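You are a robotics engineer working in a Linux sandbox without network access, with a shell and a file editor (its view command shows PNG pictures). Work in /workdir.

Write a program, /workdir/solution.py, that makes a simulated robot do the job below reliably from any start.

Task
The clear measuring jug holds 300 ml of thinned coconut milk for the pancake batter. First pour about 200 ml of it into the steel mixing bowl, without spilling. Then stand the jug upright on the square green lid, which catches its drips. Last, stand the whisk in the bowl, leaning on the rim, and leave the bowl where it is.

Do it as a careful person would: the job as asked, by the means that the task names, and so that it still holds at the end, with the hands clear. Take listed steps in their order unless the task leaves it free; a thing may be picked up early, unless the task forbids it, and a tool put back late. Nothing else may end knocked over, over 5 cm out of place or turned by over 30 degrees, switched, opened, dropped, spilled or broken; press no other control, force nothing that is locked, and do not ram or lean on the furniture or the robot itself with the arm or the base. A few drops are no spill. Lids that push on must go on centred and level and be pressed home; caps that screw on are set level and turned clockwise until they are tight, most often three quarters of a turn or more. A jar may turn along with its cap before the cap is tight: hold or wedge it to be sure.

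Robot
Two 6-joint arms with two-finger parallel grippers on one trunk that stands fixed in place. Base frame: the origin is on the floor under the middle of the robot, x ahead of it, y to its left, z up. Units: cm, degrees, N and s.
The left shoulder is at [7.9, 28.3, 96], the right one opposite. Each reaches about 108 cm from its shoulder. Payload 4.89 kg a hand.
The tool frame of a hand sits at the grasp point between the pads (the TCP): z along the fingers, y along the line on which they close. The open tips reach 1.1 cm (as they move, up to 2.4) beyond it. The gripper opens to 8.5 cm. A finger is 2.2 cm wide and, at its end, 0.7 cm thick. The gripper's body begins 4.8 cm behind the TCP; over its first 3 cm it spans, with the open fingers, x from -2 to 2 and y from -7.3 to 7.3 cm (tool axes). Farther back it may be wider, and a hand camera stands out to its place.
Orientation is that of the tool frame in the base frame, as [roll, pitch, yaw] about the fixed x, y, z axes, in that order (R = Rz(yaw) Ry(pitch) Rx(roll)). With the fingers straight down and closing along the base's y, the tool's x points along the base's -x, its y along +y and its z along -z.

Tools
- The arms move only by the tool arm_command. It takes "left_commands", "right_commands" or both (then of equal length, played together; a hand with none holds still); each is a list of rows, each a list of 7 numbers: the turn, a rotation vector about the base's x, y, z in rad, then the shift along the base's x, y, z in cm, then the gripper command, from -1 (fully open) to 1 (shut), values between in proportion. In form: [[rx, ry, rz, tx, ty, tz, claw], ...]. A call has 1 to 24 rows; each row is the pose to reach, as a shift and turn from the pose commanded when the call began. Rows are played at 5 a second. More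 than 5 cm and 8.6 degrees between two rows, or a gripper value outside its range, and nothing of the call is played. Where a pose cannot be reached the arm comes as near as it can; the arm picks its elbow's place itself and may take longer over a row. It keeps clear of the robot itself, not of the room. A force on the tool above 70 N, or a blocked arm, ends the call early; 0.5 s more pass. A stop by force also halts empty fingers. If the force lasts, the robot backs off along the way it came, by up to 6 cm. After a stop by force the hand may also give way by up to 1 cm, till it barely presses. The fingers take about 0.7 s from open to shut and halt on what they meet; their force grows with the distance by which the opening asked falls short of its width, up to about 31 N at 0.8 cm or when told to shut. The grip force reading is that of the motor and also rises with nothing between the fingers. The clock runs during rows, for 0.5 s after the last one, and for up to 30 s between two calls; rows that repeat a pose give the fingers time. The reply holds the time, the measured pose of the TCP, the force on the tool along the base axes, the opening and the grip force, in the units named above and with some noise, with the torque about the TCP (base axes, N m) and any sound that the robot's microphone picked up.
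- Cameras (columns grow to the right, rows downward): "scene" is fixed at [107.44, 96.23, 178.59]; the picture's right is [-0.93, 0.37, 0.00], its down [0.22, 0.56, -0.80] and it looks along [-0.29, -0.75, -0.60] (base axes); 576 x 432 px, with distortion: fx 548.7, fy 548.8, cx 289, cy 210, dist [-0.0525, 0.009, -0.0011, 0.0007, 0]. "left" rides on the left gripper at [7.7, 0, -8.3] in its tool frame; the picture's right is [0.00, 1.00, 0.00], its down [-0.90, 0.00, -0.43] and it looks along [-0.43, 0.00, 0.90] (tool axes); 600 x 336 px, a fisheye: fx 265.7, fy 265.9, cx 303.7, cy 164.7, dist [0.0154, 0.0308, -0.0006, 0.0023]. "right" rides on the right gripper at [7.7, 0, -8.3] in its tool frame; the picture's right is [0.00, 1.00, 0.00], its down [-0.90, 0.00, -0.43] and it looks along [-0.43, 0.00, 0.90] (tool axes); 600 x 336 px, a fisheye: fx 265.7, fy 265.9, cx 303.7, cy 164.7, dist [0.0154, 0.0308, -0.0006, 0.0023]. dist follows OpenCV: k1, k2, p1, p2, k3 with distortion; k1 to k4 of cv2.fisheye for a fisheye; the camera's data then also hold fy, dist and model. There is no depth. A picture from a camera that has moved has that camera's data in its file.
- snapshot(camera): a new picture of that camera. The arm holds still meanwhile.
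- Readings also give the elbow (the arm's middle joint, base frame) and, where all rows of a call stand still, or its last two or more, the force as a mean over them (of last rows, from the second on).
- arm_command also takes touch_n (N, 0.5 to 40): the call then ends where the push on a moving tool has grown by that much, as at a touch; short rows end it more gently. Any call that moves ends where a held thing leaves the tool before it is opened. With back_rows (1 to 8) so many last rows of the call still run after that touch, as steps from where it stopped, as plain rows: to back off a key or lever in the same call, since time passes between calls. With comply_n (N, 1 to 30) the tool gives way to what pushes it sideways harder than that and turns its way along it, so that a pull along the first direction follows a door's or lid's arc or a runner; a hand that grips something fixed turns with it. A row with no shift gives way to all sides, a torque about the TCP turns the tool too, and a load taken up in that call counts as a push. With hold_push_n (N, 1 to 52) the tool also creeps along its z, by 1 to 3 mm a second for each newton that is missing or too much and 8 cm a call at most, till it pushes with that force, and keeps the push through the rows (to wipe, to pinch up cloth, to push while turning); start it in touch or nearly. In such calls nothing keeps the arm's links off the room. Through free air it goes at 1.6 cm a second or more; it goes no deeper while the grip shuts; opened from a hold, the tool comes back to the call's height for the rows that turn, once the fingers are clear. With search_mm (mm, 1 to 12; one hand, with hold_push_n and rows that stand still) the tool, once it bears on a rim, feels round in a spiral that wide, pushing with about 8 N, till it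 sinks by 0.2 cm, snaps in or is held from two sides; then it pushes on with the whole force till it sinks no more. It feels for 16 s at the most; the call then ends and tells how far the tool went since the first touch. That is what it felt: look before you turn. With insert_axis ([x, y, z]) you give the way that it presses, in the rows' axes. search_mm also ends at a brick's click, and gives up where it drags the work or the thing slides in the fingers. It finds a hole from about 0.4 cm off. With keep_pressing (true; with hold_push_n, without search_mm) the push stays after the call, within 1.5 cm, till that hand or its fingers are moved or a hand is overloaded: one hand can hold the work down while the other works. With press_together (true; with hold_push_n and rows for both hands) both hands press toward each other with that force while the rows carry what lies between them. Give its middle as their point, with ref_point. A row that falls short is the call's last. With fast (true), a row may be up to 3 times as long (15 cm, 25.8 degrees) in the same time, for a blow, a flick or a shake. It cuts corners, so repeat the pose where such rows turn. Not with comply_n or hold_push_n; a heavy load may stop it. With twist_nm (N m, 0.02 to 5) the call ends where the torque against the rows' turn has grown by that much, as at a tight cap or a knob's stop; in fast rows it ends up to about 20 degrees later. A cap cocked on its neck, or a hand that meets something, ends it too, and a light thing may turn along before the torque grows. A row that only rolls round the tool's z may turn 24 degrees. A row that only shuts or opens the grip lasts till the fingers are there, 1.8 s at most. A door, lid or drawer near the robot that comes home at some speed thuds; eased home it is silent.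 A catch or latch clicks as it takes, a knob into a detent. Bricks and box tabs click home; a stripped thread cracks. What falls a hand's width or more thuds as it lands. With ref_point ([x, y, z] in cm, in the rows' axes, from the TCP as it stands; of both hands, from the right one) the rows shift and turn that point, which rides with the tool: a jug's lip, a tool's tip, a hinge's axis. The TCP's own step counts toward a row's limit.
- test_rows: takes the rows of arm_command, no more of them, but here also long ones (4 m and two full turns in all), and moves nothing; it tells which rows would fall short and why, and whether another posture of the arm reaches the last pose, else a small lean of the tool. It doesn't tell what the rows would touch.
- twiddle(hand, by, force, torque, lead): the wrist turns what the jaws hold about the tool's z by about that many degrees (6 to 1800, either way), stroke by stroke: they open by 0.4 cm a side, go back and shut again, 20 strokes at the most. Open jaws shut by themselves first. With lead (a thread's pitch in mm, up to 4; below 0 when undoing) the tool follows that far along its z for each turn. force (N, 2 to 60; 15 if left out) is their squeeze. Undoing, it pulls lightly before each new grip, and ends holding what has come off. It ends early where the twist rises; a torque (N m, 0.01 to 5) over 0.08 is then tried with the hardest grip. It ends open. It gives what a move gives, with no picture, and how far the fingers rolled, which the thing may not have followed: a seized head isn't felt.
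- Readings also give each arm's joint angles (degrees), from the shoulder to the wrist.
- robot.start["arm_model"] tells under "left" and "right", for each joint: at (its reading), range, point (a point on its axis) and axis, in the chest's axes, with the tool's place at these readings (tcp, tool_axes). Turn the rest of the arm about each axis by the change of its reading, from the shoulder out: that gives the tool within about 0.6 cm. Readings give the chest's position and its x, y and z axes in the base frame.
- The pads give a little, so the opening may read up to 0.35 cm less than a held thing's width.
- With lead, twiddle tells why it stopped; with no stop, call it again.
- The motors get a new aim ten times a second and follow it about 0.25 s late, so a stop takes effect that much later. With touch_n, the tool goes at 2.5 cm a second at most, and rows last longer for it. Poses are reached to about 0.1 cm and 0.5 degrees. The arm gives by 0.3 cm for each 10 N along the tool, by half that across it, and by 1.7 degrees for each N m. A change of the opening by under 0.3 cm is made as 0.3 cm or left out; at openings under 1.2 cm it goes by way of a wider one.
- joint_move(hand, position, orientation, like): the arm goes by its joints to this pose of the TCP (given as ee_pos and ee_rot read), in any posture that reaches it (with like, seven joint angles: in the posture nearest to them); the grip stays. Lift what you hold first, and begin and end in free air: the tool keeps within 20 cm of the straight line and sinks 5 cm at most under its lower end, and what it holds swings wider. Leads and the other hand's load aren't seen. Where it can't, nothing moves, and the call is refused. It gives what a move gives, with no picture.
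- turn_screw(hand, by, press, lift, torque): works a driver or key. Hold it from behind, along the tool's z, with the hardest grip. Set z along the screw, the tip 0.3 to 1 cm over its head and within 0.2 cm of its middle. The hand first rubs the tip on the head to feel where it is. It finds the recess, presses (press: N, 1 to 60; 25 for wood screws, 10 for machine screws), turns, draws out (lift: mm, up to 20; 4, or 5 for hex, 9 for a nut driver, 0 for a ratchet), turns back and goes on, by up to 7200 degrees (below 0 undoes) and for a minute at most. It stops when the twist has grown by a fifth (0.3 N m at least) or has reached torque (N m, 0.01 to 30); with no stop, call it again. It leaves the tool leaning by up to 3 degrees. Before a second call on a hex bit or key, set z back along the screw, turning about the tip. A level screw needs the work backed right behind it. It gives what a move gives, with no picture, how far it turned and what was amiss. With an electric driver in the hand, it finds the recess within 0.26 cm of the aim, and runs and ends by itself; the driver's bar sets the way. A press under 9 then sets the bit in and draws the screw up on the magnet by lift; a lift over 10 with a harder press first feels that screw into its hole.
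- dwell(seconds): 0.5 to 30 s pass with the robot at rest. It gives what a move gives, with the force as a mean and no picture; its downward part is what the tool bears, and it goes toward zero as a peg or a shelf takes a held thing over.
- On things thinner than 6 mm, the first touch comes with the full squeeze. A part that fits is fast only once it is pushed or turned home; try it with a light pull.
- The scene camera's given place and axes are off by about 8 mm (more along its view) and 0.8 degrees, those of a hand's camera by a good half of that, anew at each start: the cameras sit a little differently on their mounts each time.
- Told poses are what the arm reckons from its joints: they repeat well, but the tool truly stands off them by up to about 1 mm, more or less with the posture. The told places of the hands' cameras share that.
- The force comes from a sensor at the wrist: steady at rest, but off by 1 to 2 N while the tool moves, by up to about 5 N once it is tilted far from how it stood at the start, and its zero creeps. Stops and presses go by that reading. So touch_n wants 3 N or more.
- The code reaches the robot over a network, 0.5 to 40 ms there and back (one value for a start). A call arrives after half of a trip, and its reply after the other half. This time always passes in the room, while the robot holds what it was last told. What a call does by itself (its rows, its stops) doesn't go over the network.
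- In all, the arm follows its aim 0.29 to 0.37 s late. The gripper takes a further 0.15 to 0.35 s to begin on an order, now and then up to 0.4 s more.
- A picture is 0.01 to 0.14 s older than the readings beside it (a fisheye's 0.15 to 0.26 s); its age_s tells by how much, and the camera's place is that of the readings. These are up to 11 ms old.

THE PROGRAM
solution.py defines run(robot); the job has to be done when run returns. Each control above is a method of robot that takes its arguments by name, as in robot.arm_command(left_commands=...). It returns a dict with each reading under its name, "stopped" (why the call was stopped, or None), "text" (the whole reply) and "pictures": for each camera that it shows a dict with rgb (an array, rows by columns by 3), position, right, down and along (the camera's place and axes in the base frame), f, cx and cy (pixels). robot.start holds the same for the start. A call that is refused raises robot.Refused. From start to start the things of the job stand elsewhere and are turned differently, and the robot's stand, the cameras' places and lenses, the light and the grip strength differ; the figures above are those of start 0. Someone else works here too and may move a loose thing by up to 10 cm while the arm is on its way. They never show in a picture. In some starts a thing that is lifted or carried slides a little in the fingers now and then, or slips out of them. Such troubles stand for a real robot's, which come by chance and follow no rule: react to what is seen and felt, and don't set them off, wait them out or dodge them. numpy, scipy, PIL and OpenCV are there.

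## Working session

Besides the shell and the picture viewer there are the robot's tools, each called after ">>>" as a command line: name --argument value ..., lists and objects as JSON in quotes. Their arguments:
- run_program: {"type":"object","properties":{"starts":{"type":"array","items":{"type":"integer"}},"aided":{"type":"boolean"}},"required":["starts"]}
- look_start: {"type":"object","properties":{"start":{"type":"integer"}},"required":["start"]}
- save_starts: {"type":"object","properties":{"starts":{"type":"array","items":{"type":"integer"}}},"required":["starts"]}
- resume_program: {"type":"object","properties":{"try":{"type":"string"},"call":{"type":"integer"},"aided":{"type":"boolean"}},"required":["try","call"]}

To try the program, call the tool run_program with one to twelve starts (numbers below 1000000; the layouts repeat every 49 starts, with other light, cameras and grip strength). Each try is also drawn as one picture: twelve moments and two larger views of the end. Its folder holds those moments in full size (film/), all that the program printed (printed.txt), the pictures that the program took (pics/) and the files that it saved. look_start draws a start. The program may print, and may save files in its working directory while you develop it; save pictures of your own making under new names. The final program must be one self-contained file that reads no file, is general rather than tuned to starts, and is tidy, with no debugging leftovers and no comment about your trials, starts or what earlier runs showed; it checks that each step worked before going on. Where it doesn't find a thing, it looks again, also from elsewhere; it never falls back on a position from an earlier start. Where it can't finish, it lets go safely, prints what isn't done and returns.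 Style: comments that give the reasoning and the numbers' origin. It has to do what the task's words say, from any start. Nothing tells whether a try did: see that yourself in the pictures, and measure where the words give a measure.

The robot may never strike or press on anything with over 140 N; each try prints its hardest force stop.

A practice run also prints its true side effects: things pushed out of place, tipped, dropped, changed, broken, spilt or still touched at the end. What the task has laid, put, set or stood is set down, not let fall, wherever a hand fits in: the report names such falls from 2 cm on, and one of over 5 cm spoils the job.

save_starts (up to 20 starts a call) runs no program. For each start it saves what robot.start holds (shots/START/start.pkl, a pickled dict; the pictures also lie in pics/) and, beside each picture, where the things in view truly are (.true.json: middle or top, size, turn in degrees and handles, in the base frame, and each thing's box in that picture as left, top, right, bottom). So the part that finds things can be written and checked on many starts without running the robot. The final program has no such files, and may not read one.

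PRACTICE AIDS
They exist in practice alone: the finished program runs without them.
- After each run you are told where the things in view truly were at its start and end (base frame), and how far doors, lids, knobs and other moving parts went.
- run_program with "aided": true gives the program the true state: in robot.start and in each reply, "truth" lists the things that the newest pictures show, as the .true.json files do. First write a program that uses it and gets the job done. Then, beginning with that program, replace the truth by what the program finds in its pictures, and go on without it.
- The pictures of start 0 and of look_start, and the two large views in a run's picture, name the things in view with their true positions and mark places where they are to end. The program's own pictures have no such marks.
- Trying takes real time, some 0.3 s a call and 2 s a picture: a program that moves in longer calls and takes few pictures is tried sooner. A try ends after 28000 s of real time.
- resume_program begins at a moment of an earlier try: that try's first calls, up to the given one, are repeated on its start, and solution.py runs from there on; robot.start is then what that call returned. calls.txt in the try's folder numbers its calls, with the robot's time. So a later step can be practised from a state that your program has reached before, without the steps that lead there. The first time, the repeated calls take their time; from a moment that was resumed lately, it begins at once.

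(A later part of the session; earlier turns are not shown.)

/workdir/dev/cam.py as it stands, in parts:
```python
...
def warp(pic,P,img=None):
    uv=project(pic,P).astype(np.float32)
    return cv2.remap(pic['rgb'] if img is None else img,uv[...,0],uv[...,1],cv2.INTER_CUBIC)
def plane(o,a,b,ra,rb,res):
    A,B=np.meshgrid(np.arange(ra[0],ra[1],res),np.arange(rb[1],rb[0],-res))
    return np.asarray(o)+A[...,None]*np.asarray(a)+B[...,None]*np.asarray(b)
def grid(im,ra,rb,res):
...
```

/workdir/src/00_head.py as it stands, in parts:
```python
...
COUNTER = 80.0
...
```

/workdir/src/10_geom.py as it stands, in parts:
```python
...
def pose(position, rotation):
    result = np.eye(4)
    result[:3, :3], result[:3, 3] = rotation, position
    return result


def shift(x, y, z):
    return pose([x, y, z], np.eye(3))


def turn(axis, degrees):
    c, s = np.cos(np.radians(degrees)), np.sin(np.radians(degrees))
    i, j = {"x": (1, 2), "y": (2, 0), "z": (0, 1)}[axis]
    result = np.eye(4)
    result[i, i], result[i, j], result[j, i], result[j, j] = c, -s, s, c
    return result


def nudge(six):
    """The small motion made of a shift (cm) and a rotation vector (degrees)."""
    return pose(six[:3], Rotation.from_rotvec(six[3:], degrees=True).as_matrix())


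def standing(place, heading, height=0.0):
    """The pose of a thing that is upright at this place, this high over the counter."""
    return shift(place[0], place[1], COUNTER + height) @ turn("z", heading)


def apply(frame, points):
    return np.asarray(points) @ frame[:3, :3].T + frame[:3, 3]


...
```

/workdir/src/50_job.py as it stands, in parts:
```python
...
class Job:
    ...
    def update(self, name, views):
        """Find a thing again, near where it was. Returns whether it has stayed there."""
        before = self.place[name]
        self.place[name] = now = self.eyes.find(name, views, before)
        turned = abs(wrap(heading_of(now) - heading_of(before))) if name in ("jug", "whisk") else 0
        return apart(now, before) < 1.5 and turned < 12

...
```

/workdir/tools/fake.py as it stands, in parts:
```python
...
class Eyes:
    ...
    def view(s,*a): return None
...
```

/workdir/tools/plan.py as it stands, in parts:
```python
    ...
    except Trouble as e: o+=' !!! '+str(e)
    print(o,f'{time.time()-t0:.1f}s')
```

View /workdir/runs/017_start3/film.png

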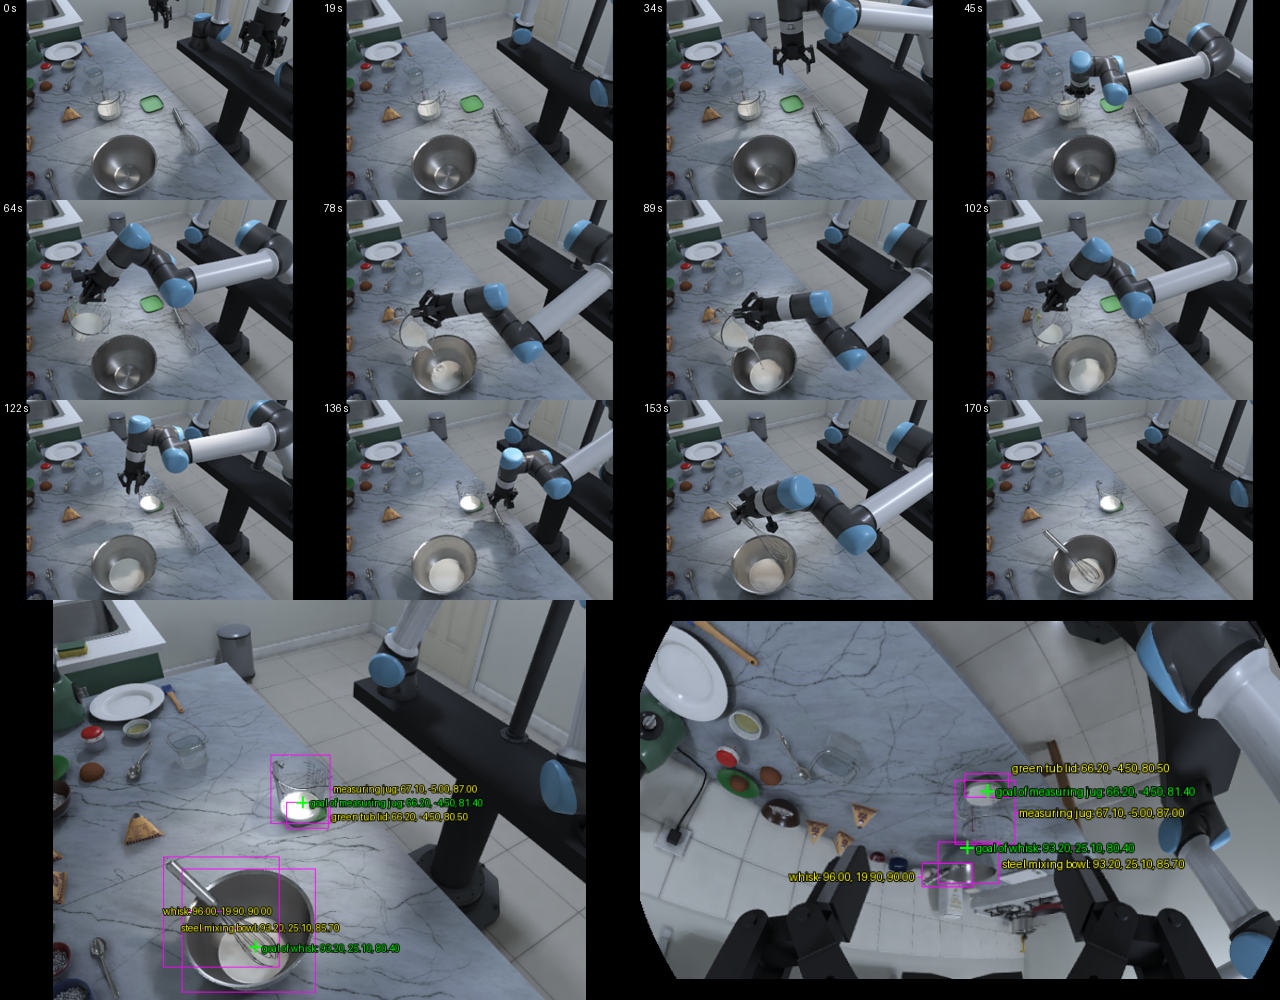

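```bash
cd /workdir && ls runs/017_start3 runs/017_start3/pics runs/017_start3/film; cut -c1-200 runs/017_start3/calls.txt | sed -n 20,100p; du -sh runs
```

```text
runs/017_start3:
calls.txt
film
film.png
pics
printed.txt
solution.py
views.pkl

runs/017_start3/film:
00_0s.png
01_19s.png
02_34s.png
03_45s.png
04_64s.png
05_78s.png
06_89s.png
07_102s.png
08_122s.png
09_136s.png
10_153s.png
11_170s.png

runs/017_start3/pics:
000_left.json
000_left.png
000_right.json
000_right.png
000_scene.json
000_scene.png
005_right.json
005_right.png
008_right.json
008_right.png
013_right.json
013_right.png
020_left.json
020_left.png
023_left.json
023_left.png
028_left.json
028_left.png
029_scene.json
029_scene.png
034_left.json
034_left.png
041_left.json
041_left.png
050_left.json
050_left.png
051_right.json
051_right.png
052_scene.json
052_scene.png
055_left.json
055_left.png
062_left.json
062_left.png
063_right.json
063_right.png
064_scene.json
064_scene.png
068_left.json
068_left.png
076_left.json
076_left.png
077_right.json
077_right.png
078_scene.json
078_scene.png
082_left.json
082_left.png
088_left.json
088_left.png
089_right.json
089_right.png
090_scene.json
090_scene.png
094_left.json
094_left.png
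101_left.json
101_left.png
108_left.json
108_left.png
114_left.json
114_left.png
121_left.json
121_left.png
126_left.json
126_left.png
127_right.json
127_right.png
128_scene.json
128_scene.png
132_left.json
132_left.png
139_left.json
139_left.png
140_right.json
140_right.png
141_scene.json
141_scene.png
20 31.0 s arm_command
21 32.9 s arm_command
22 33.9 s dwell
23 33.9 s snapshot
24 34.0 s snapshot
25 36.5 s arm_command
26 38.5 s arm_command
27 39.5 s dwell
28 39.5 s snapshot
29 40.6 s arm_command
30 44.7 s arm_command
31 46.4 s arm_command
32 47.8 s arm_command
33 48.9 s dwell
34 48.9 s snapshot
35 50.6 s arm_command
36 55.4 s arm_command
37 58.9 s arm_command
38 63.4 s arm_command
39 64.4 s dwell
40 64.4 s snapshot
41 64.5 s snapshot
42 64.5 s snapshot
43 66.6 s arm_command
44 67.6 s dwell
45 67.6 s snapshot
46 69.1 s arm_command
47 72.6 s arm_command
48 77.1 s dwell
49 78.1 s dwell
50 78.2 s snapshot
51 78.2 s snapshot
52 78.2 s snapshot
53 80.2 s arm_command
54 81.8 s dwell
55 82.8 s dwell
56 82.8 s snapshot
57 84.4 s arm_command
58 89.5 s arm_command
59 94.0 s dwell
60 95.0 s dwell
61 95.0 s snapshot
62 95.1 s snapshot
63 95.1 s snapshot
64 97.4 s arm_command
65 99.0 s dwell
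66 100.0 s dwell
67 100.0 s snapshot
68 101.7 s arm_command
69 102.8 s arm_command
70 105.9 s arm_command
71 106.9 s dwell
72 106.9 s snapshot
73 107.0 s snapshot
74 107.0 s snapshot
75 108.6 s arm_command
76 110.2 s arm_command
77 111.3 s dwell
78 111.3 s snapshot
79 112.6 s arm_command
80 113.8 s arm_command
81 115.9 s arm_command
82 117.6 s arm_command
83 118.6 s dwell
84 118.6 s snapshot
85 122.0 s arm_command
86 125.1 s arm_command
87 127.5 s arm_command
88 128.5 s dwell
89 128.5 s snapshot
90 130.2 s arm_command
91 133.5 s arm_command
92 135.8 s arm_command
93 136.8 s dwell
94 136.8 s snapshot
95 137.9 s arm_command
96 141.9 s arm_command
97 143.8 s arm_command
98 145.3 s arm_command
99 146.3 s dwell
100 146.3 s snapshot
586M	runs
```

```bash
cd /workdir && cat > tools/views.py <<'E'
"""views.py run_dir out [cols scale] [filter expr]: montage of logged views"""
import sys,pickle,cv2,numpy as np
def mont(ims,out,cols,sc=1,labels=None):
    h=max(i.shape[0] for i in ims); w=max(i.shape[1] for i in ims)
    ims=[cv2.resize(cv2.copyMakeBorder(np.ascontiguousarray(i),0,h-i.shape[0],0,w-i.shape[1],0),None,fx=sc,fy=sc,interpolation=cv2.INTER_CUBIC if sc>1 else cv2.INTER_AREA) for i in ims]
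    if labels: ims=[cv2.putText(i,str(l),(5,16),0,0.5,(255,0,0),2) for i,l in zip(ims,labels)]
    while len(ims)%cols: ims.append(np.zeros_like(ims[0]))
    cv2.imwrite(out,np.vstack([np.hstack(ims[r:r+cols]) for r in range(0,len(ims),cols)])[...,::-1],[cv2.IMWRITE_JPEG_QUALITY,90])
if __name__=='__main__':
    L=pickle.load(open(sys.argv[1]+'/views.pkl','rb')); f=sys.argv[5] if len(sys.argv)>5 else 'True'
    S=[(i,v) for i,v in enumerate(L) if eval(f)]
    mont([v['pic']['rgb'] for i,v in S],sys.argv[2],int(sys.argv[3]),float(sys.argv[4]),[f"{i} {v['camera']} {v['tag']} {v['stack'][1:3]}" for i,v in S])
E
python tools/views.py runs/017_start3 v/a.jpg 3 1 "i>6 and v['camera']=='left'"
```

```text
(no output)
```

View /workdir/v/a.jpg

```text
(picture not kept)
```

```bash
cd /workdir && cat > /tmp/a.py <<'E'
import pickle,glob,json,numpy as np
for d in sorted(glob.glob('runs/017_*')):
    st=d.split('start')[1]; L=pickle.load(open(d+'/views.pkl','rb'))
    th={}
    for c in ('scene','left','right'):
        for t in json.load(open(f'/workdir/shots/{st}/pics/000_{c}.true.json'))['things']: th.setdefault(t['name'],t)
    o=[]
    for i,v in enumerate(L):
        for k,t in v['truth'].items():
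            if k in th and np.linalg.norm(np.subtract(t['centre'],th[k]['centre']))>.25 and not (k=='measuring jug' and i>7) and not(k=='whisk' and i>27): o.append((i,k,t['centre']))
            th[k]=t
    print(st,len(L),o)
print(L[25]['truth']['measuring jug']); print(L[25]['truth'].keys())
E
python /tmp/a.py
```

```text
Traceback (most recent call last):
  File "/tmp/a.py", line 10, in <module>
    if k in th and np.linalg.norm(np.subtract(t['centre'],th[k]['centre']))>.25 and not (k=='measuring jug' and i>7) and not(k=='whisk' and i>27): o.append((i,k,t['centre']))
                                              ~^^^^^^^^^^
KeyError: 'centre'
```

```bash
cd /workdir && sed -i "s/if k in th and np/if k in th and 'centre' in t and np/" /tmp/a.py && python /tmp/a.py
```

```text
0 39 [(17, 'egg', [122.2, 33.3, 82.6]), (20, 'egg', [124.2, 38.3, 82.6]), (21, 'egg', [122.2, 33.3, 82.6]), (24, 'egg', [124.2, 38.3, 82.6])]
1 35 [(26, 'green tub lid', [70.6, -28.7, 80.5]), (27, 'whisk', [58.7, 8.2, 86.7]), (31, 'egg', [122.3, 28.2, 82.6])]
11 39 [(8, 'sealed coconut milk pack', [128.5, -25.9, 84.0]), (9, 'sealed coconut milk pack', [127.6, -15.7, 84.0]), (30, 'green tub lid', [64.7, -26.1, 80.5]), (35, 'sealed coconut milk pack', [128.5, -25.9, 84.0]), (36, 'sealed coconut milk pack', [127.6, -15.7, 84.0])]
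12 33 []
2 36 [(32, 'egg', [122.2, 28.3, 82.6])]
21 28 [(27, 'whisk', [56.8, 4.7, 86.6])]
3 36 [(13, 'egg', [124.2, 38.3, 82.6]), (16, 'egg', [122.2, 33.3, 82.6]), (17, 'egg', [124.2, 38.3, 82.6]), (20, 'egg', [122.2, 33.3, 82.6]), (25, 'green tub lid', [66.2, -4.5, 80.5]), (26, 'egg', [124.2, 38.3, 82.6]), (29, 'egg', [122.2, 33.3, 82.6]), (32, 'egg', [124.2, 38.3, 82.6])]
43 32 [(8, 'sealed coconut milk pack', [133.5, -20.9, 84.0]), (21, 'egg', [129.2, 38.3, 82.6]), (24, 'egg', [127.2, 33.3, 82.6])]
46 40 [(12, 'sealed coconut milk pack', [123.5, -25.9, 84.0])]
5 36 [(17, 'egg', [127.3, 28.2, 82.6]), (20, 'egg', [129.2, 33.2, 82.6])]
6 32 [(8, 'egg', [124.2, 43.2, 82.6])]
8 35 [(27, 'whisk', [65.4, -6.7, 86.6])]
{'name': 'measuring jug', 'centre': [64.4, -37.6, 87.0], 'size': [17.9, 13.2, 12.6], 'yaw': 1.0, 'tilt': 0, 'foot_top_z': [80.6, 93.3], 'handles': [[72.7, -37.5, 89.1]]}
dict_keys(['measuring jug', 'steel mixing bowl', 'green tub lid', 'whisk', 'mixing bowl', 'square tub', 'spoon', 'open coconut milk pack', 'teaspoon', 'bag of flour', 'kitchen scale', 'flour tub', 'egg', 'side plate', 'oil dish'])
```

```bash
cd /workdir && python tools/views.py runs/017_start11 v/a.jpg 3 1 "24<i<31" && cat > /tmp/a.py <<'E'
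import pickle,numpy as np
for st,r in ((11,range(25,33)),(1,range(21,28))):
  L=pickle.load(open(f'runs/017_start{st}/views.pkl','rb'))
  for i in r:
    v=L[i]; print(i,v['camera'],v['stack'][1:3],v['tag'],[(v['truth'][k]['centre'],v['truth'][k]['yaw'],v['truth'][k].get('tilt'),k in v['fresh']) for k in ('measuring jug','green tub lid')])
E
python /tmp/a.py; ls runs/017_start11/film
```

```text
25 left ['look_from_all_sides', 'stand_jug']  [([66.2, -15.7, 100.3], -134.0, 1, True), ([65.5, -26.7, 80.5], 46.0, 0, True)]
26 right ['stand_jug', 'run']  [([66.2, -15.7, 100.3], -134.0, 1, True), ([65.5, -26.7, 80.5], 46.0, 0, True)]
27 scene ['stand_jug', 'run']  [([66.2, -15.7, 100.3], -134.0, 1, True), ([65.5, -26.7, 80.5], 46.0, 0, True)]
28 left ['lower', 'set_down']  [([65.2, -27.0, 90.8], -134.0, 1, True), ([65.5, -26.7, 80.5], 46.0, 0, True)]
29 left ['stand_jug', 'run']  [([65.2, -27.0, 87.0], -134.0, 1, True), ([65.5, -26.5, 80.5], 45.0, 0, True)]
30 left ['take', 'stand_whisk']  [([64.5, -26.7, 87.0], -120.0, 0, True), ([64.7, -26.1, 80.5], 54.0, 0, True)]
31 left ['take', 'stand_whisk']  [([64.5, -26.7, 87.0], -120.0, 0, True), ([64.7, -26.1, 80.5], 54.0, 0, True)]
32 left ['look_from_all_sides', 'stand_whisk']  [([64.5, -26.7, 87.0], -120.0, 0, True), ([64.7, -26.1, 80.5], 54.0, 0, True)]
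21 left ['look_from_all_sides', 'stand_jug']  [([67.8, -26.7, 100.4], -91.0, 1, True), ([70.4, -29.1, 80.5], 134.0, 0, True)]
22 right ['stand_jug', 'run']  [([67.8, -26.7, 100.4], -91.0, 1, True), ([70.4, -29.1, 80.5], 134.0, 0, True)]
23 scene ['stand_jug', 'run']  [([67.8, -26.7, 100.4], -91.0, 1, True), ([70.4, -29.1, 80.5], 134.0, 0, True)]
24 left ['lower', 'set_down']  [([70.5, -29.6, 90.8], -91.0, 1, True), ([70.4, -29.1, 80.5], 134.0, 0, True)]
25 left ['stand_jug', 'run']  [([70.5, -29.6, 87.0], -91.0, 1, True), ([70.4, -29.1, 80.5], 134.0, 0, True)]
26 left ['take', 'stand_whisk']  [([70.6, -29.2, 87.0], -95.0, 0, True), ([70.6, -28.7, 80.5], 131.0, 0, True)]
27 left ['take', 'stand_whisk']  [([70.6, -29.2, 87.0], -95.0, 0, True), ([70.6, -28.7, 80.5], 131.0, 0, True)]
00_0s.png
01_20s.png
02_35s.png
03_54s.png
04_72s.png
05_93s.png
06_103s.png
07_121s.png
08_144s.png
09_165s.png
10_191s.png
11_208s.png
```

View /workdir/v/a.jpg

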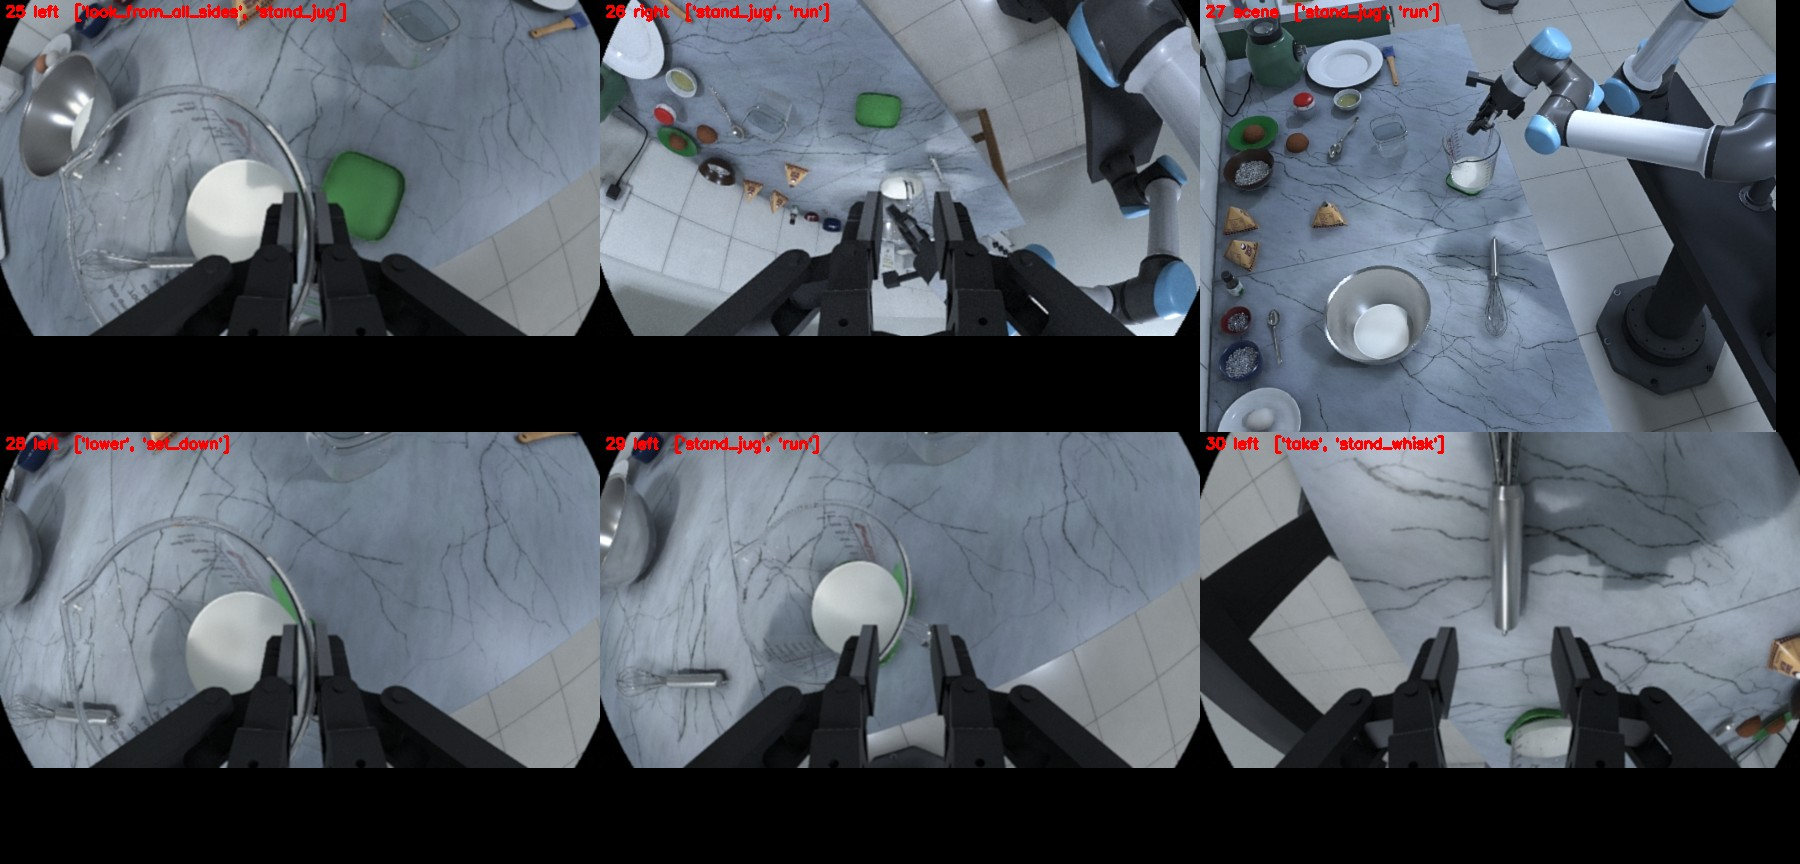

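```bash
cd /workdir && cat > /tmp/a.py <<'E'
import sys; sys.path+=['dev','tools']
from cam import *; from views import mont
import pickle
for f in ('00_head','10_geom'): exec(open(f'src/{f}.py').read())
L=pickle.load(open('runs/017_start11/views.pkl','rb'))
mount = shift(7.7, 0, -8.3) @ turn("y", -25.5) @ turn("z", 90)
ims=[];lab=[]
for i in (3,30,31,29,28,26):
    p=L[i]['pic']; cam=pose(p['position'],np.column_stack([p['right'],p['down'],p['along']])); tool=cam@np.linalg.inv(mount)
    P=plane(apply(tool,[1.1,0,0]),tool[:3,1],tool[:3,2],(-10,10),(-8,4),.035)
    im=warp(p,P); im=(255*(im/255)**.6).astype(np.uint8)
    ims.append(grid(im,(-10,10),(-8,4),.035)); lab.append(L[i]['opening'])
mont(ims,'v/a.jpg',3,1,lab); print({k:v for k,v in p.items() if k!='rgb'})
for st in (0,1,2,3,5):
  L=pickle.load(open(f'runs/017_start{st}/views.pkl','rb')); print([(L[i]['pic']['f'],L[i]['pic']['cx'],L[i]['pic']['cy'],L[i]['pic']['rgb'].shape) for i in (0,3,6)])
E
python /tmp/a.py
```

```text
{'position': array([ 35.96, -59.88, 126.09]), 'right': array([-0.8213,  0.5701,  0.022 ]), 'down': array([0.3388, 0.4563, 0.8228]), 'along': array([ 0.4591,  0.6832, -0.5678]), 'f': 265.7, 'cx': 303.7, 'cy': 164.7, 'fy': 265.9, 'dist': array([ 0.0154,  0.0308, -0.0006,  0.0023]), 'model': 'fisheye', 'age_s': 0.184}
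[(265.7, 303.7, 164.7, (336, 600, 3)), (265.7, 303.7, 164.7, (336, 600, 3)), (548.7, 289.0, 210.0, (432, 576, 3))]
[(265.7, 303.7, 164.7, (336, 600, 3)), (265.7, 303.7, 164.7, (336, 600, 3)), (448.5, 289.0, 210.0, (432, 576, 3))]
[(265.7, 303.7, 164.7, (336, 600, 3)), (265.7, 303.7, 164.7, (336, 600, 3)), (561.9, 289.0, 210.0, (432, 576, 3))]
[(265.7, 303.7, 164.7, (336, 600, 3)), (265.7, 303.7, 164.7, (336, 600, 3)), (462.9, 289.0, 210.0, (432, 576, 3))]
[(265.7, 303.7, 164.7, (336, 600, 3)), (265.7, 303.7, 164.7, (336, 600, 3)), (382.0, 289.0, 210.0, (432, 576, 3))]
```

View /workdir/v/a.jpg

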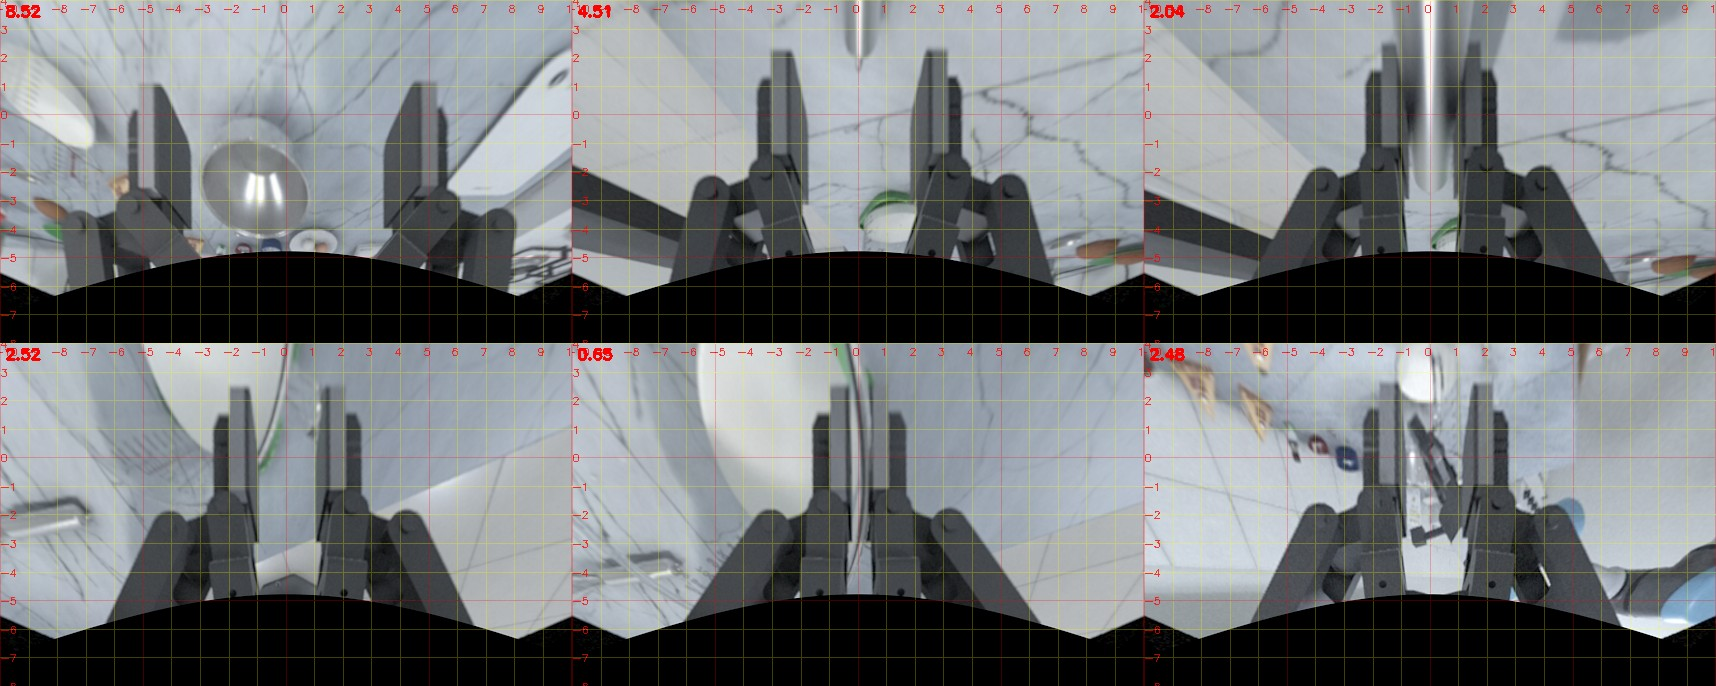

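```bash
cd /workdir && cat > src/30_view.py <<'E'

# ---------------------------------------------------------------- cameras

MOUNT = shift(7.7, 0, -8.3) @ turn("y", -25.5) @ turn("z", 90)  # a hand's camera in its tool's frame
WORKTOP = ((44, 118), (-62, 62))  # the stretch of counter that the arms can work on


def blurred(image, sigma):
    return cv2.GaussianBlur(image, (0, 0), sigma)


def level_grid(extent, step, height):
    """Points on a level plane this high over the counter; x grows with the column, y with the row."""
    x, y = np.meshgrid(np.arange(*extent[0], step), np.arange(*extent[1], step))
    return np.stack([x, y, np.full_like(x, COUNTER + height)], -1)


class View:
    """One picture with its camera. Pixels that show the robot's own fingers, or nothing, are NaN."""

    def __init__(self, name, picture, opening=None):
        self.name, self.picture, self.opening = name, picture, opening
        self.told = pose(picture["position"], np.column_stack([picture["right"], picture["down"], picture["along"]]))
        self.correct(np.eye(4))

    def correct(self, error):
        """Take the camera to sit this much off its told place."""
        self.camera = self.told @ error
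        red, green, blue = np.moveaxis(self.picture["rgb"].astype(np.float32), -1, 0)
        blind = np.where(self.blind_spots(), np.nan, 0).astype(np.float32)
        # Logarithms make an edge count the same in light and shade; the offsets keep dark grain down.
        self.light = np.log((red + green + blue) / 3 + 15) + blind
        self.warm = np.log(red + 15) + blind  # the milk stands out from the bluish counter most in red
        self.green = np.log((green + 10) / ((red + blue) / 2 + 10)) + blind

    def blind_spots(self):
        mask = np.zeros(self.picture["rgb"].shape[:2], np.uint8)
        if self.opening is None:
            return mask
        # The fisheye's image circle ends 66 degrees off its axis.
        rows, columns = np.indices(mask.shape)
        mask[np.hypot(columns - self.picture["cx"], rows - self.picture["cy"]) > 1.15 * self.picture["f"]] = 1
        # A finger's outline (y, z) on the side that faces the camera; the tip moves back as it opens.
        half, tip = self.opening / 2, np.interp(self.opening, [2.5, 4.5, 8.5], [2.5, 2.25, 1.15])
        outline = np.array([[half, tip], [half + 0.8, tip], [half + 1.5, tip - 0.9], [half + 1.6, tip - 3.9],
                            [half + 3.6, tip - 4.2], [max(7.3, half + 4.3), -6.8], [half / 2, -6.8],
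                            [0.78 * half, tip - 5], [0.78 * half, tip - 2.2], [half, tip]])
        outline = np.concatenate([np.linspace(a, b, 8) for a, b in zip(outline, outline[1:])])
        fingers = np.zeros_like(mask)
        for side in (1, -1):
            points = np.column_stack([np.full(len(outline), 1.1), side * outline[:, 0], outline[:, 1]])
            cv2.fillPoly(fingers, [self.project(apply(self.told @ np.linalg.inv(MOUNT), points)).astype(np.int32)], 1)
        return mask | cv2.dilate(fingers, np.ones((9, 9), np.uint8))

    def project(self, points):
        """Pixels (column, row) of points, by OpenCV's lens models."""
        x, y, z = np.moveaxis((points - self.camera[:3, 3]) @ self.camera[:3, :3], -1, 0)
        k = self.picture["dist"]
        if self.picture["model"] == "fisheye":
            radius = np.hypot(x, y) + 1e-9
            angle = np.arctan2(radius, z)
            scale = angle * np.polyval([*k[3::-1], 1], angle ** 2) / radius
            x, y = x * scale, y * scale
        else:
            x, y = x / z, y / z
            square = x * x + y * y
            scale = np.polyval([k[4], k[1], k[0], 1], square) + 2 * k[2] * y + 2 * k[3] * x
            x, y = x * scale + k[3] * square, y * scale + k[2] * square
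        return np.stack([self.picture["cx"] + self.picture["f"] * x, self.picture["cy"] + self.picture["fy"] * y], -1)

    def pixel_size(self, points):
        return np.linalg.norm(points - self.camera[:3, 3], axis=-1) / self.picture["f"]

    def sample(self, image, points):
        """What an image of this view shows at a two-dimensional array of points."""
        return cv2.remap(image, self.project(points).astype(np.float32), None, cv2.INTER_LINEAR, borderValue=np.nan)

    def plan(self, image, grid):
        """The image as seen from straight above on a level grid, first smoothed to the grid's step."""
        step = grid[0, 1, 0] - grid[0, 0, 0]
        return self.sample(blurred(image, max(0.5, 0.4 * step / self.pixel_size(grid).min())), grid)


def vein_matches(plans, grid):
    """Spots of the marble's pattern that two views both show: the views' numbers, and where each has it."""
    half, play = 14, 14  # in steps of the grid: patches of 6 cm, and the 3 cm by which a view may be off
    size = 2 * (half + play) + 1
    for (i, first), (j, second) in itertools.combinations(enumerate(plans), 2):
        both = cv2.erode(np.isfinite(first + second).astype(np.uint8), np.ones((2 * half + 1,) * 2), borderValue=0)
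        first, second = np.nan_to_num(first), np.nan_to_num(second)
        corners = cv2.goodFeaturesToTrack(first, 120, 0.01, half, mask=both, blockSize=half)
        second = np.pad(second, half + play)
        for column, row in [] if corners is None else corners[:, 0].astype(int):
            patch = first[row - half:row + half + 1, column - half:column + half + 1]
            scores = cv2.matchTemplate(second[row:row + size, column:column + size], patch, cv2.TM_CCOEFF_NORMED)
            _, best, _, (x, y) = cv2.minMaxLoc(scores[1:-1, 1:-1])
            if best > 0.6 and best >= scores.max():
                near = scores[y:y + 3, x:x + 3]
                off = np.array([x + vertex(*near[1]), y + vertex(*near[:, 1]), 0]) + [1 - play, 1 - play, 0]
                yield i, j, grid[row, column], grid[row, column] + off * (grid[0, 1, 0] - grid[0, 0, 0])


def vertex(before, peak, after):
    """Where the parabola through three evenly spaced values has its top, counted from the middle one."""
    return np.clip((before - after) / np.minimum(2 * (before - 2 * peak + after), -1e-9), -0.5, 0.5)


def mounting_errors(views):
    """How each camera sits off its told place: the errors under which all views agree about the counter."""
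    grid = level_grid(WORKTOP, 0.2, 0)
    plans = [view.plan(view.light, grid) for view in views]
    plans = [np.tanh((plan - blurred(plan, 2.5)) / 0.05) for plan in plans]  # fine pattern, all equally strong
    matches = list(vein_matches(plans, grid))
    names = sorted({view.name for view in views})
    if len(matches) < 30:
        return {name: np.eye(4) for name in names}
    which = np.array([match[:2] for match in matches])
    spots = np.array([match[2:] for match in matches])
    told = np.array([view.told for view in views])
    rays = np.einsum("mpi,mpij->mpj", spots - told[which, :3, 3], told[which, :3, :3])
    spread = np.linalg.norm(rays, axis=-1).max(-1, keepdims=True) / 600  # half a pixel or so
    # The maker's figures for how far off the cameras are, in cm and degrees.
    likely = np.array([[0.8] * 6 if name == "scene" else [0.45] * 6 for name in names])

    def misfits(errors):
        errors = errors.reshape(-1, 6)
        cameras = np.array([view.told @ nudge(errors[names.index(view.name)]) for view in views])[which]
        eyes, ways = cameras[..., :3, 3], np.einsum("mpij,mpj->mpi", cameras[..., :3, :3], rays)
        hits = eyes + ways * (COUNTER - eyes[..., 2:]) / ways[..., 2:]
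        return np.r_[((hits[:, 0] - hits[:, 1])[:, :2] / spread).ravel(), (errors / likely / 2).ravel()]

    errors = np.zeros(likely.size)
    for scale in (8, 3, 1):  # narrowing in on the matches that really lie on the counter
        errors = least_squares(misfits, errors, loss="cauchy", f_scale=scale).x
    DEBUG.update(which=which, spots=spots, res=misfits(errors)[:-likely.size].reshape(-1, 2), plans=plans, errors=errors)
    return {name: nudge(six) for name, six in zip(names, errors.reshape(-1, 6))}
E
cat > tools/lib.py <<'E'
import sys,pickle,glob,time,os; sys.path+=['/workdir/dev','/workdir/tools']
from views import mont
DEBUG={}
for f in sorted(glob.glob('/workdir/src/[0-3]*.py')): exec(compile(open(f).read(),f,'exec'))
np.set_printoptions(precision=2,suppress=True,linewidth=200)
NAMES={'jug':'measuring jug','bowl':'steel mixing bowl','lid':'green tub lid','whisk':'whisk'}
def mk(v):
    w=View(v['camera'],v['pic'],v['opening']); w.log=v; return w
def load(d,fresh=False):
    L=pickle.load(open(d+'/views.pkl','rb')); V=[mk(v) for v in L]; f='/workdir/cache/'+d.strip('/').split('/')[-1]+'.pkl'
    if fresh or not os.path.exists(f): os.makedirs('/workdir/cache',exist_ok=True); pickle.dump(mounting_errors(V[:7]),open(f,'wb'))
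    E=pickle.load(open(f,'rb'))
    for v in V: v.correct(E[v.name])
    return V
def true(v,name):
    t=v.log['truth'][NAMES[name]]; P=standing(t['centre'],t['yaw'],t['foot_top_z'][0]-80)
    return P@turn('z',180)@shift(.35,0,0) if name=='jug' else P
RUNS=sorted(glob.glob('/workdir/runs/017_*'))
E
cat > /tmp/a.py <<'E'
exec(open('/workdir/tools/lib.py').read())
for d in RUNS:
    t0=time.time(); V=load(d,True); D=DEBUG; r=np.linalg.norm(D['res'],axis=1); ok=r<1.5
    print(d[-7:],f'{time.time()-t0:.1f}s',len(r),ok.sum(),'scene',(ok&(D['which'][:,1]==6)).sum(),'L',(ok&(D['which'][:,0]>2)&(D['which'][:,1]<6)).sum(),'R',(ok&(D['which'][:,1]<3)).sum(),np.median(r[ok]).round(2),D['errors'])
mont([np.repeat((np.nan_to_num(p)*127+128).astype(np.uint8)[...,None],3,2) for p in D['plans']],'v/a.jpg',4)
E
python /tmp/a.py
```

```text
_start0 2.5s 979 857 scene 161 L 155 R 176 0.52 [ 0.15  0.05  1.65 -0.45  0.1  -0.09  0.24 -0.26 -0.   -0.44 -0.43 -0.76 -0.37 -0.31 -0.81 -0.57 -0.79  0.07]
_start1 2.4s 1270 1124 scene 305 L 207 R 214 0.48 [-0.2  -0.29  0.24 -0.   -0.27  0.27 -0.1  -0.37  0.47  0.35  0.04  0.02  0.2  -0.49 -0.35 -0.4   1.14 -0.55]
start11 2.2s 1171 973 scene 269 L 185 R 159 0.41 [ 0.02  0.25  0.34 -0.29  0.1   0.26 -0.15  0.35  0.06 -0.07  0.2  -0.38 -0.09  0.06 -1.21 -0.12  0.47  1.05]
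start12 2.1s 1190 1034 scene 279 L 169 R 191 0.44 [-0.18  0.26 -0.38  0.31  0.14 -0.22  0.48  0.24 -1.2  -0.33  0.3  -0.28  0.66  0.42  0.32 -0.17 -0.18 -0.71]
_start2 2.4s 1054 890 scene 268 L 118 R 175 0.39 [ 0.45  0.41 -0.05  0.26  0.11  0.07  0.62  0.55 -0.06 -0.12 -0.18 -0.58  0.45 -0.15 -0.73  0.07  0.42 -0.41]
start21 1.8s 1330 1183 scene 354 L 213 R 177 0.4 [ 0.27  0.25 -0.45 -0.14 -0.2   0.1   0.08 -0.03 -0.58 -0.33 -0.3  -0.17 -0.58 -0.08  1.06 -0.19  0.25 -0.25]
_start3 2.3s 1034 868 scene 256 L 115 R 196 0.48 [ 0.14 -0.15 -0.45  0.02  0.17  0.79  0.07  0.05 -0.74  0.12  0.22  0.19 -0.38 -0.02 -0.47  0.44  0.2  -0.29]
start43 2.5s 1457 1161 scene 337 L 154 R 195 0.62 [ 0.28 -0.58 -0.51 -0.29 -0.07  0.1  -0.01 -0.1   0.65 -0.5   0.41  0.01 -0.64  0.22 -1.95 -0.09  1.43 -0.01]
start46 2.7s 836 744 scene 262 L 89 R 169 0.4 [-0.11  0.36 -0.4  -0.23  0.23 -0.33  0.29 -0.18  0.09 -0.21  0.06 -0.38  0.87  0.51 -0.63  0.07 -0.13 -0.39]
_start5 2.2s 1025 869 scene 288 L 150 R 145 0.46 [ 0.42  0.59  0.19 -0.07  0.06 -0.01 -0.12  0.31  0.41 -0.4   0.22 -0.05 -0.66  0.38  0.26 -0.12 -0.34 -0.36]
_start6 2.1s 1391 1208 scene 304 L 188 R 200 0.43 [-0.25  0.09 -0.03  0.42 -0.16  0.    0.19  0.56  0.47 -0.07  0.44  0.01  0.17 -0.88  1.58 -0.45  0.46 -0.74]
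_start8 2.2s 1029 899 scene 91 L 200 R 168 0.54 [-0.11 -0.29  0.14 -0.02 -0.21 -0.09  0.32 -0.27 -0.82  0.32 -0.07  0.38 -0.87  0.47 -0.75 -0.68 -0.63  0.37]
```

View /workdir/v/a.jpg

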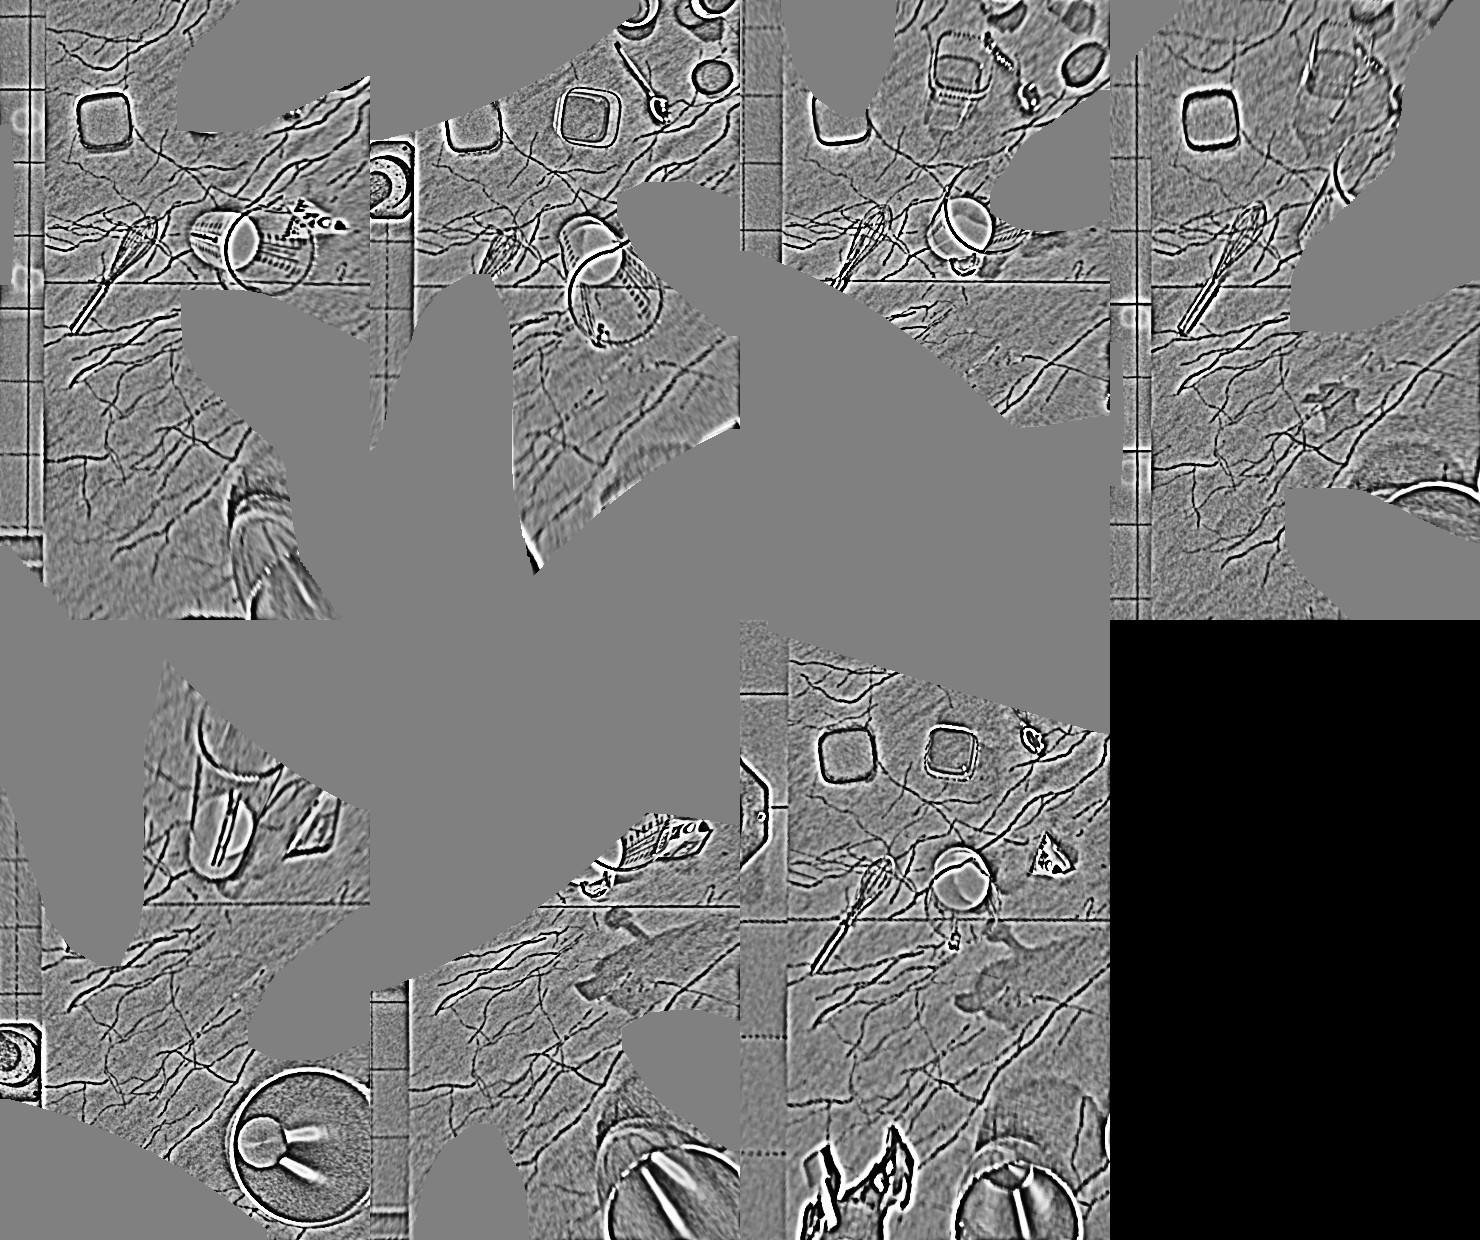

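```bash
cd /workdir && cat > /tmp/a.py <<'E'
exec(open('/workdir/tools/lib.py').read())
ims=[];lab=[]
for st,i in ((0,3),(0,12),(0,-3),(12,0),(12,8),(3,8),(8,0),(43,27),(5,27)):
    V=load(f'runs/017_start{st}'); v=V[i]; im=(255*(v.picture['rgb']/255)**.6).astype(np.uint8); m=v.blind_spots()
    im[(m-cv2.erode(m,np.ones((3,3))))>0]=(255,255,0); ims.append(im); lab.append((st,i,v.name))
mont(ims,'v/a.jpg',3,1,lab)
E
python /tmp/a.py
```

```text
(no output)
```

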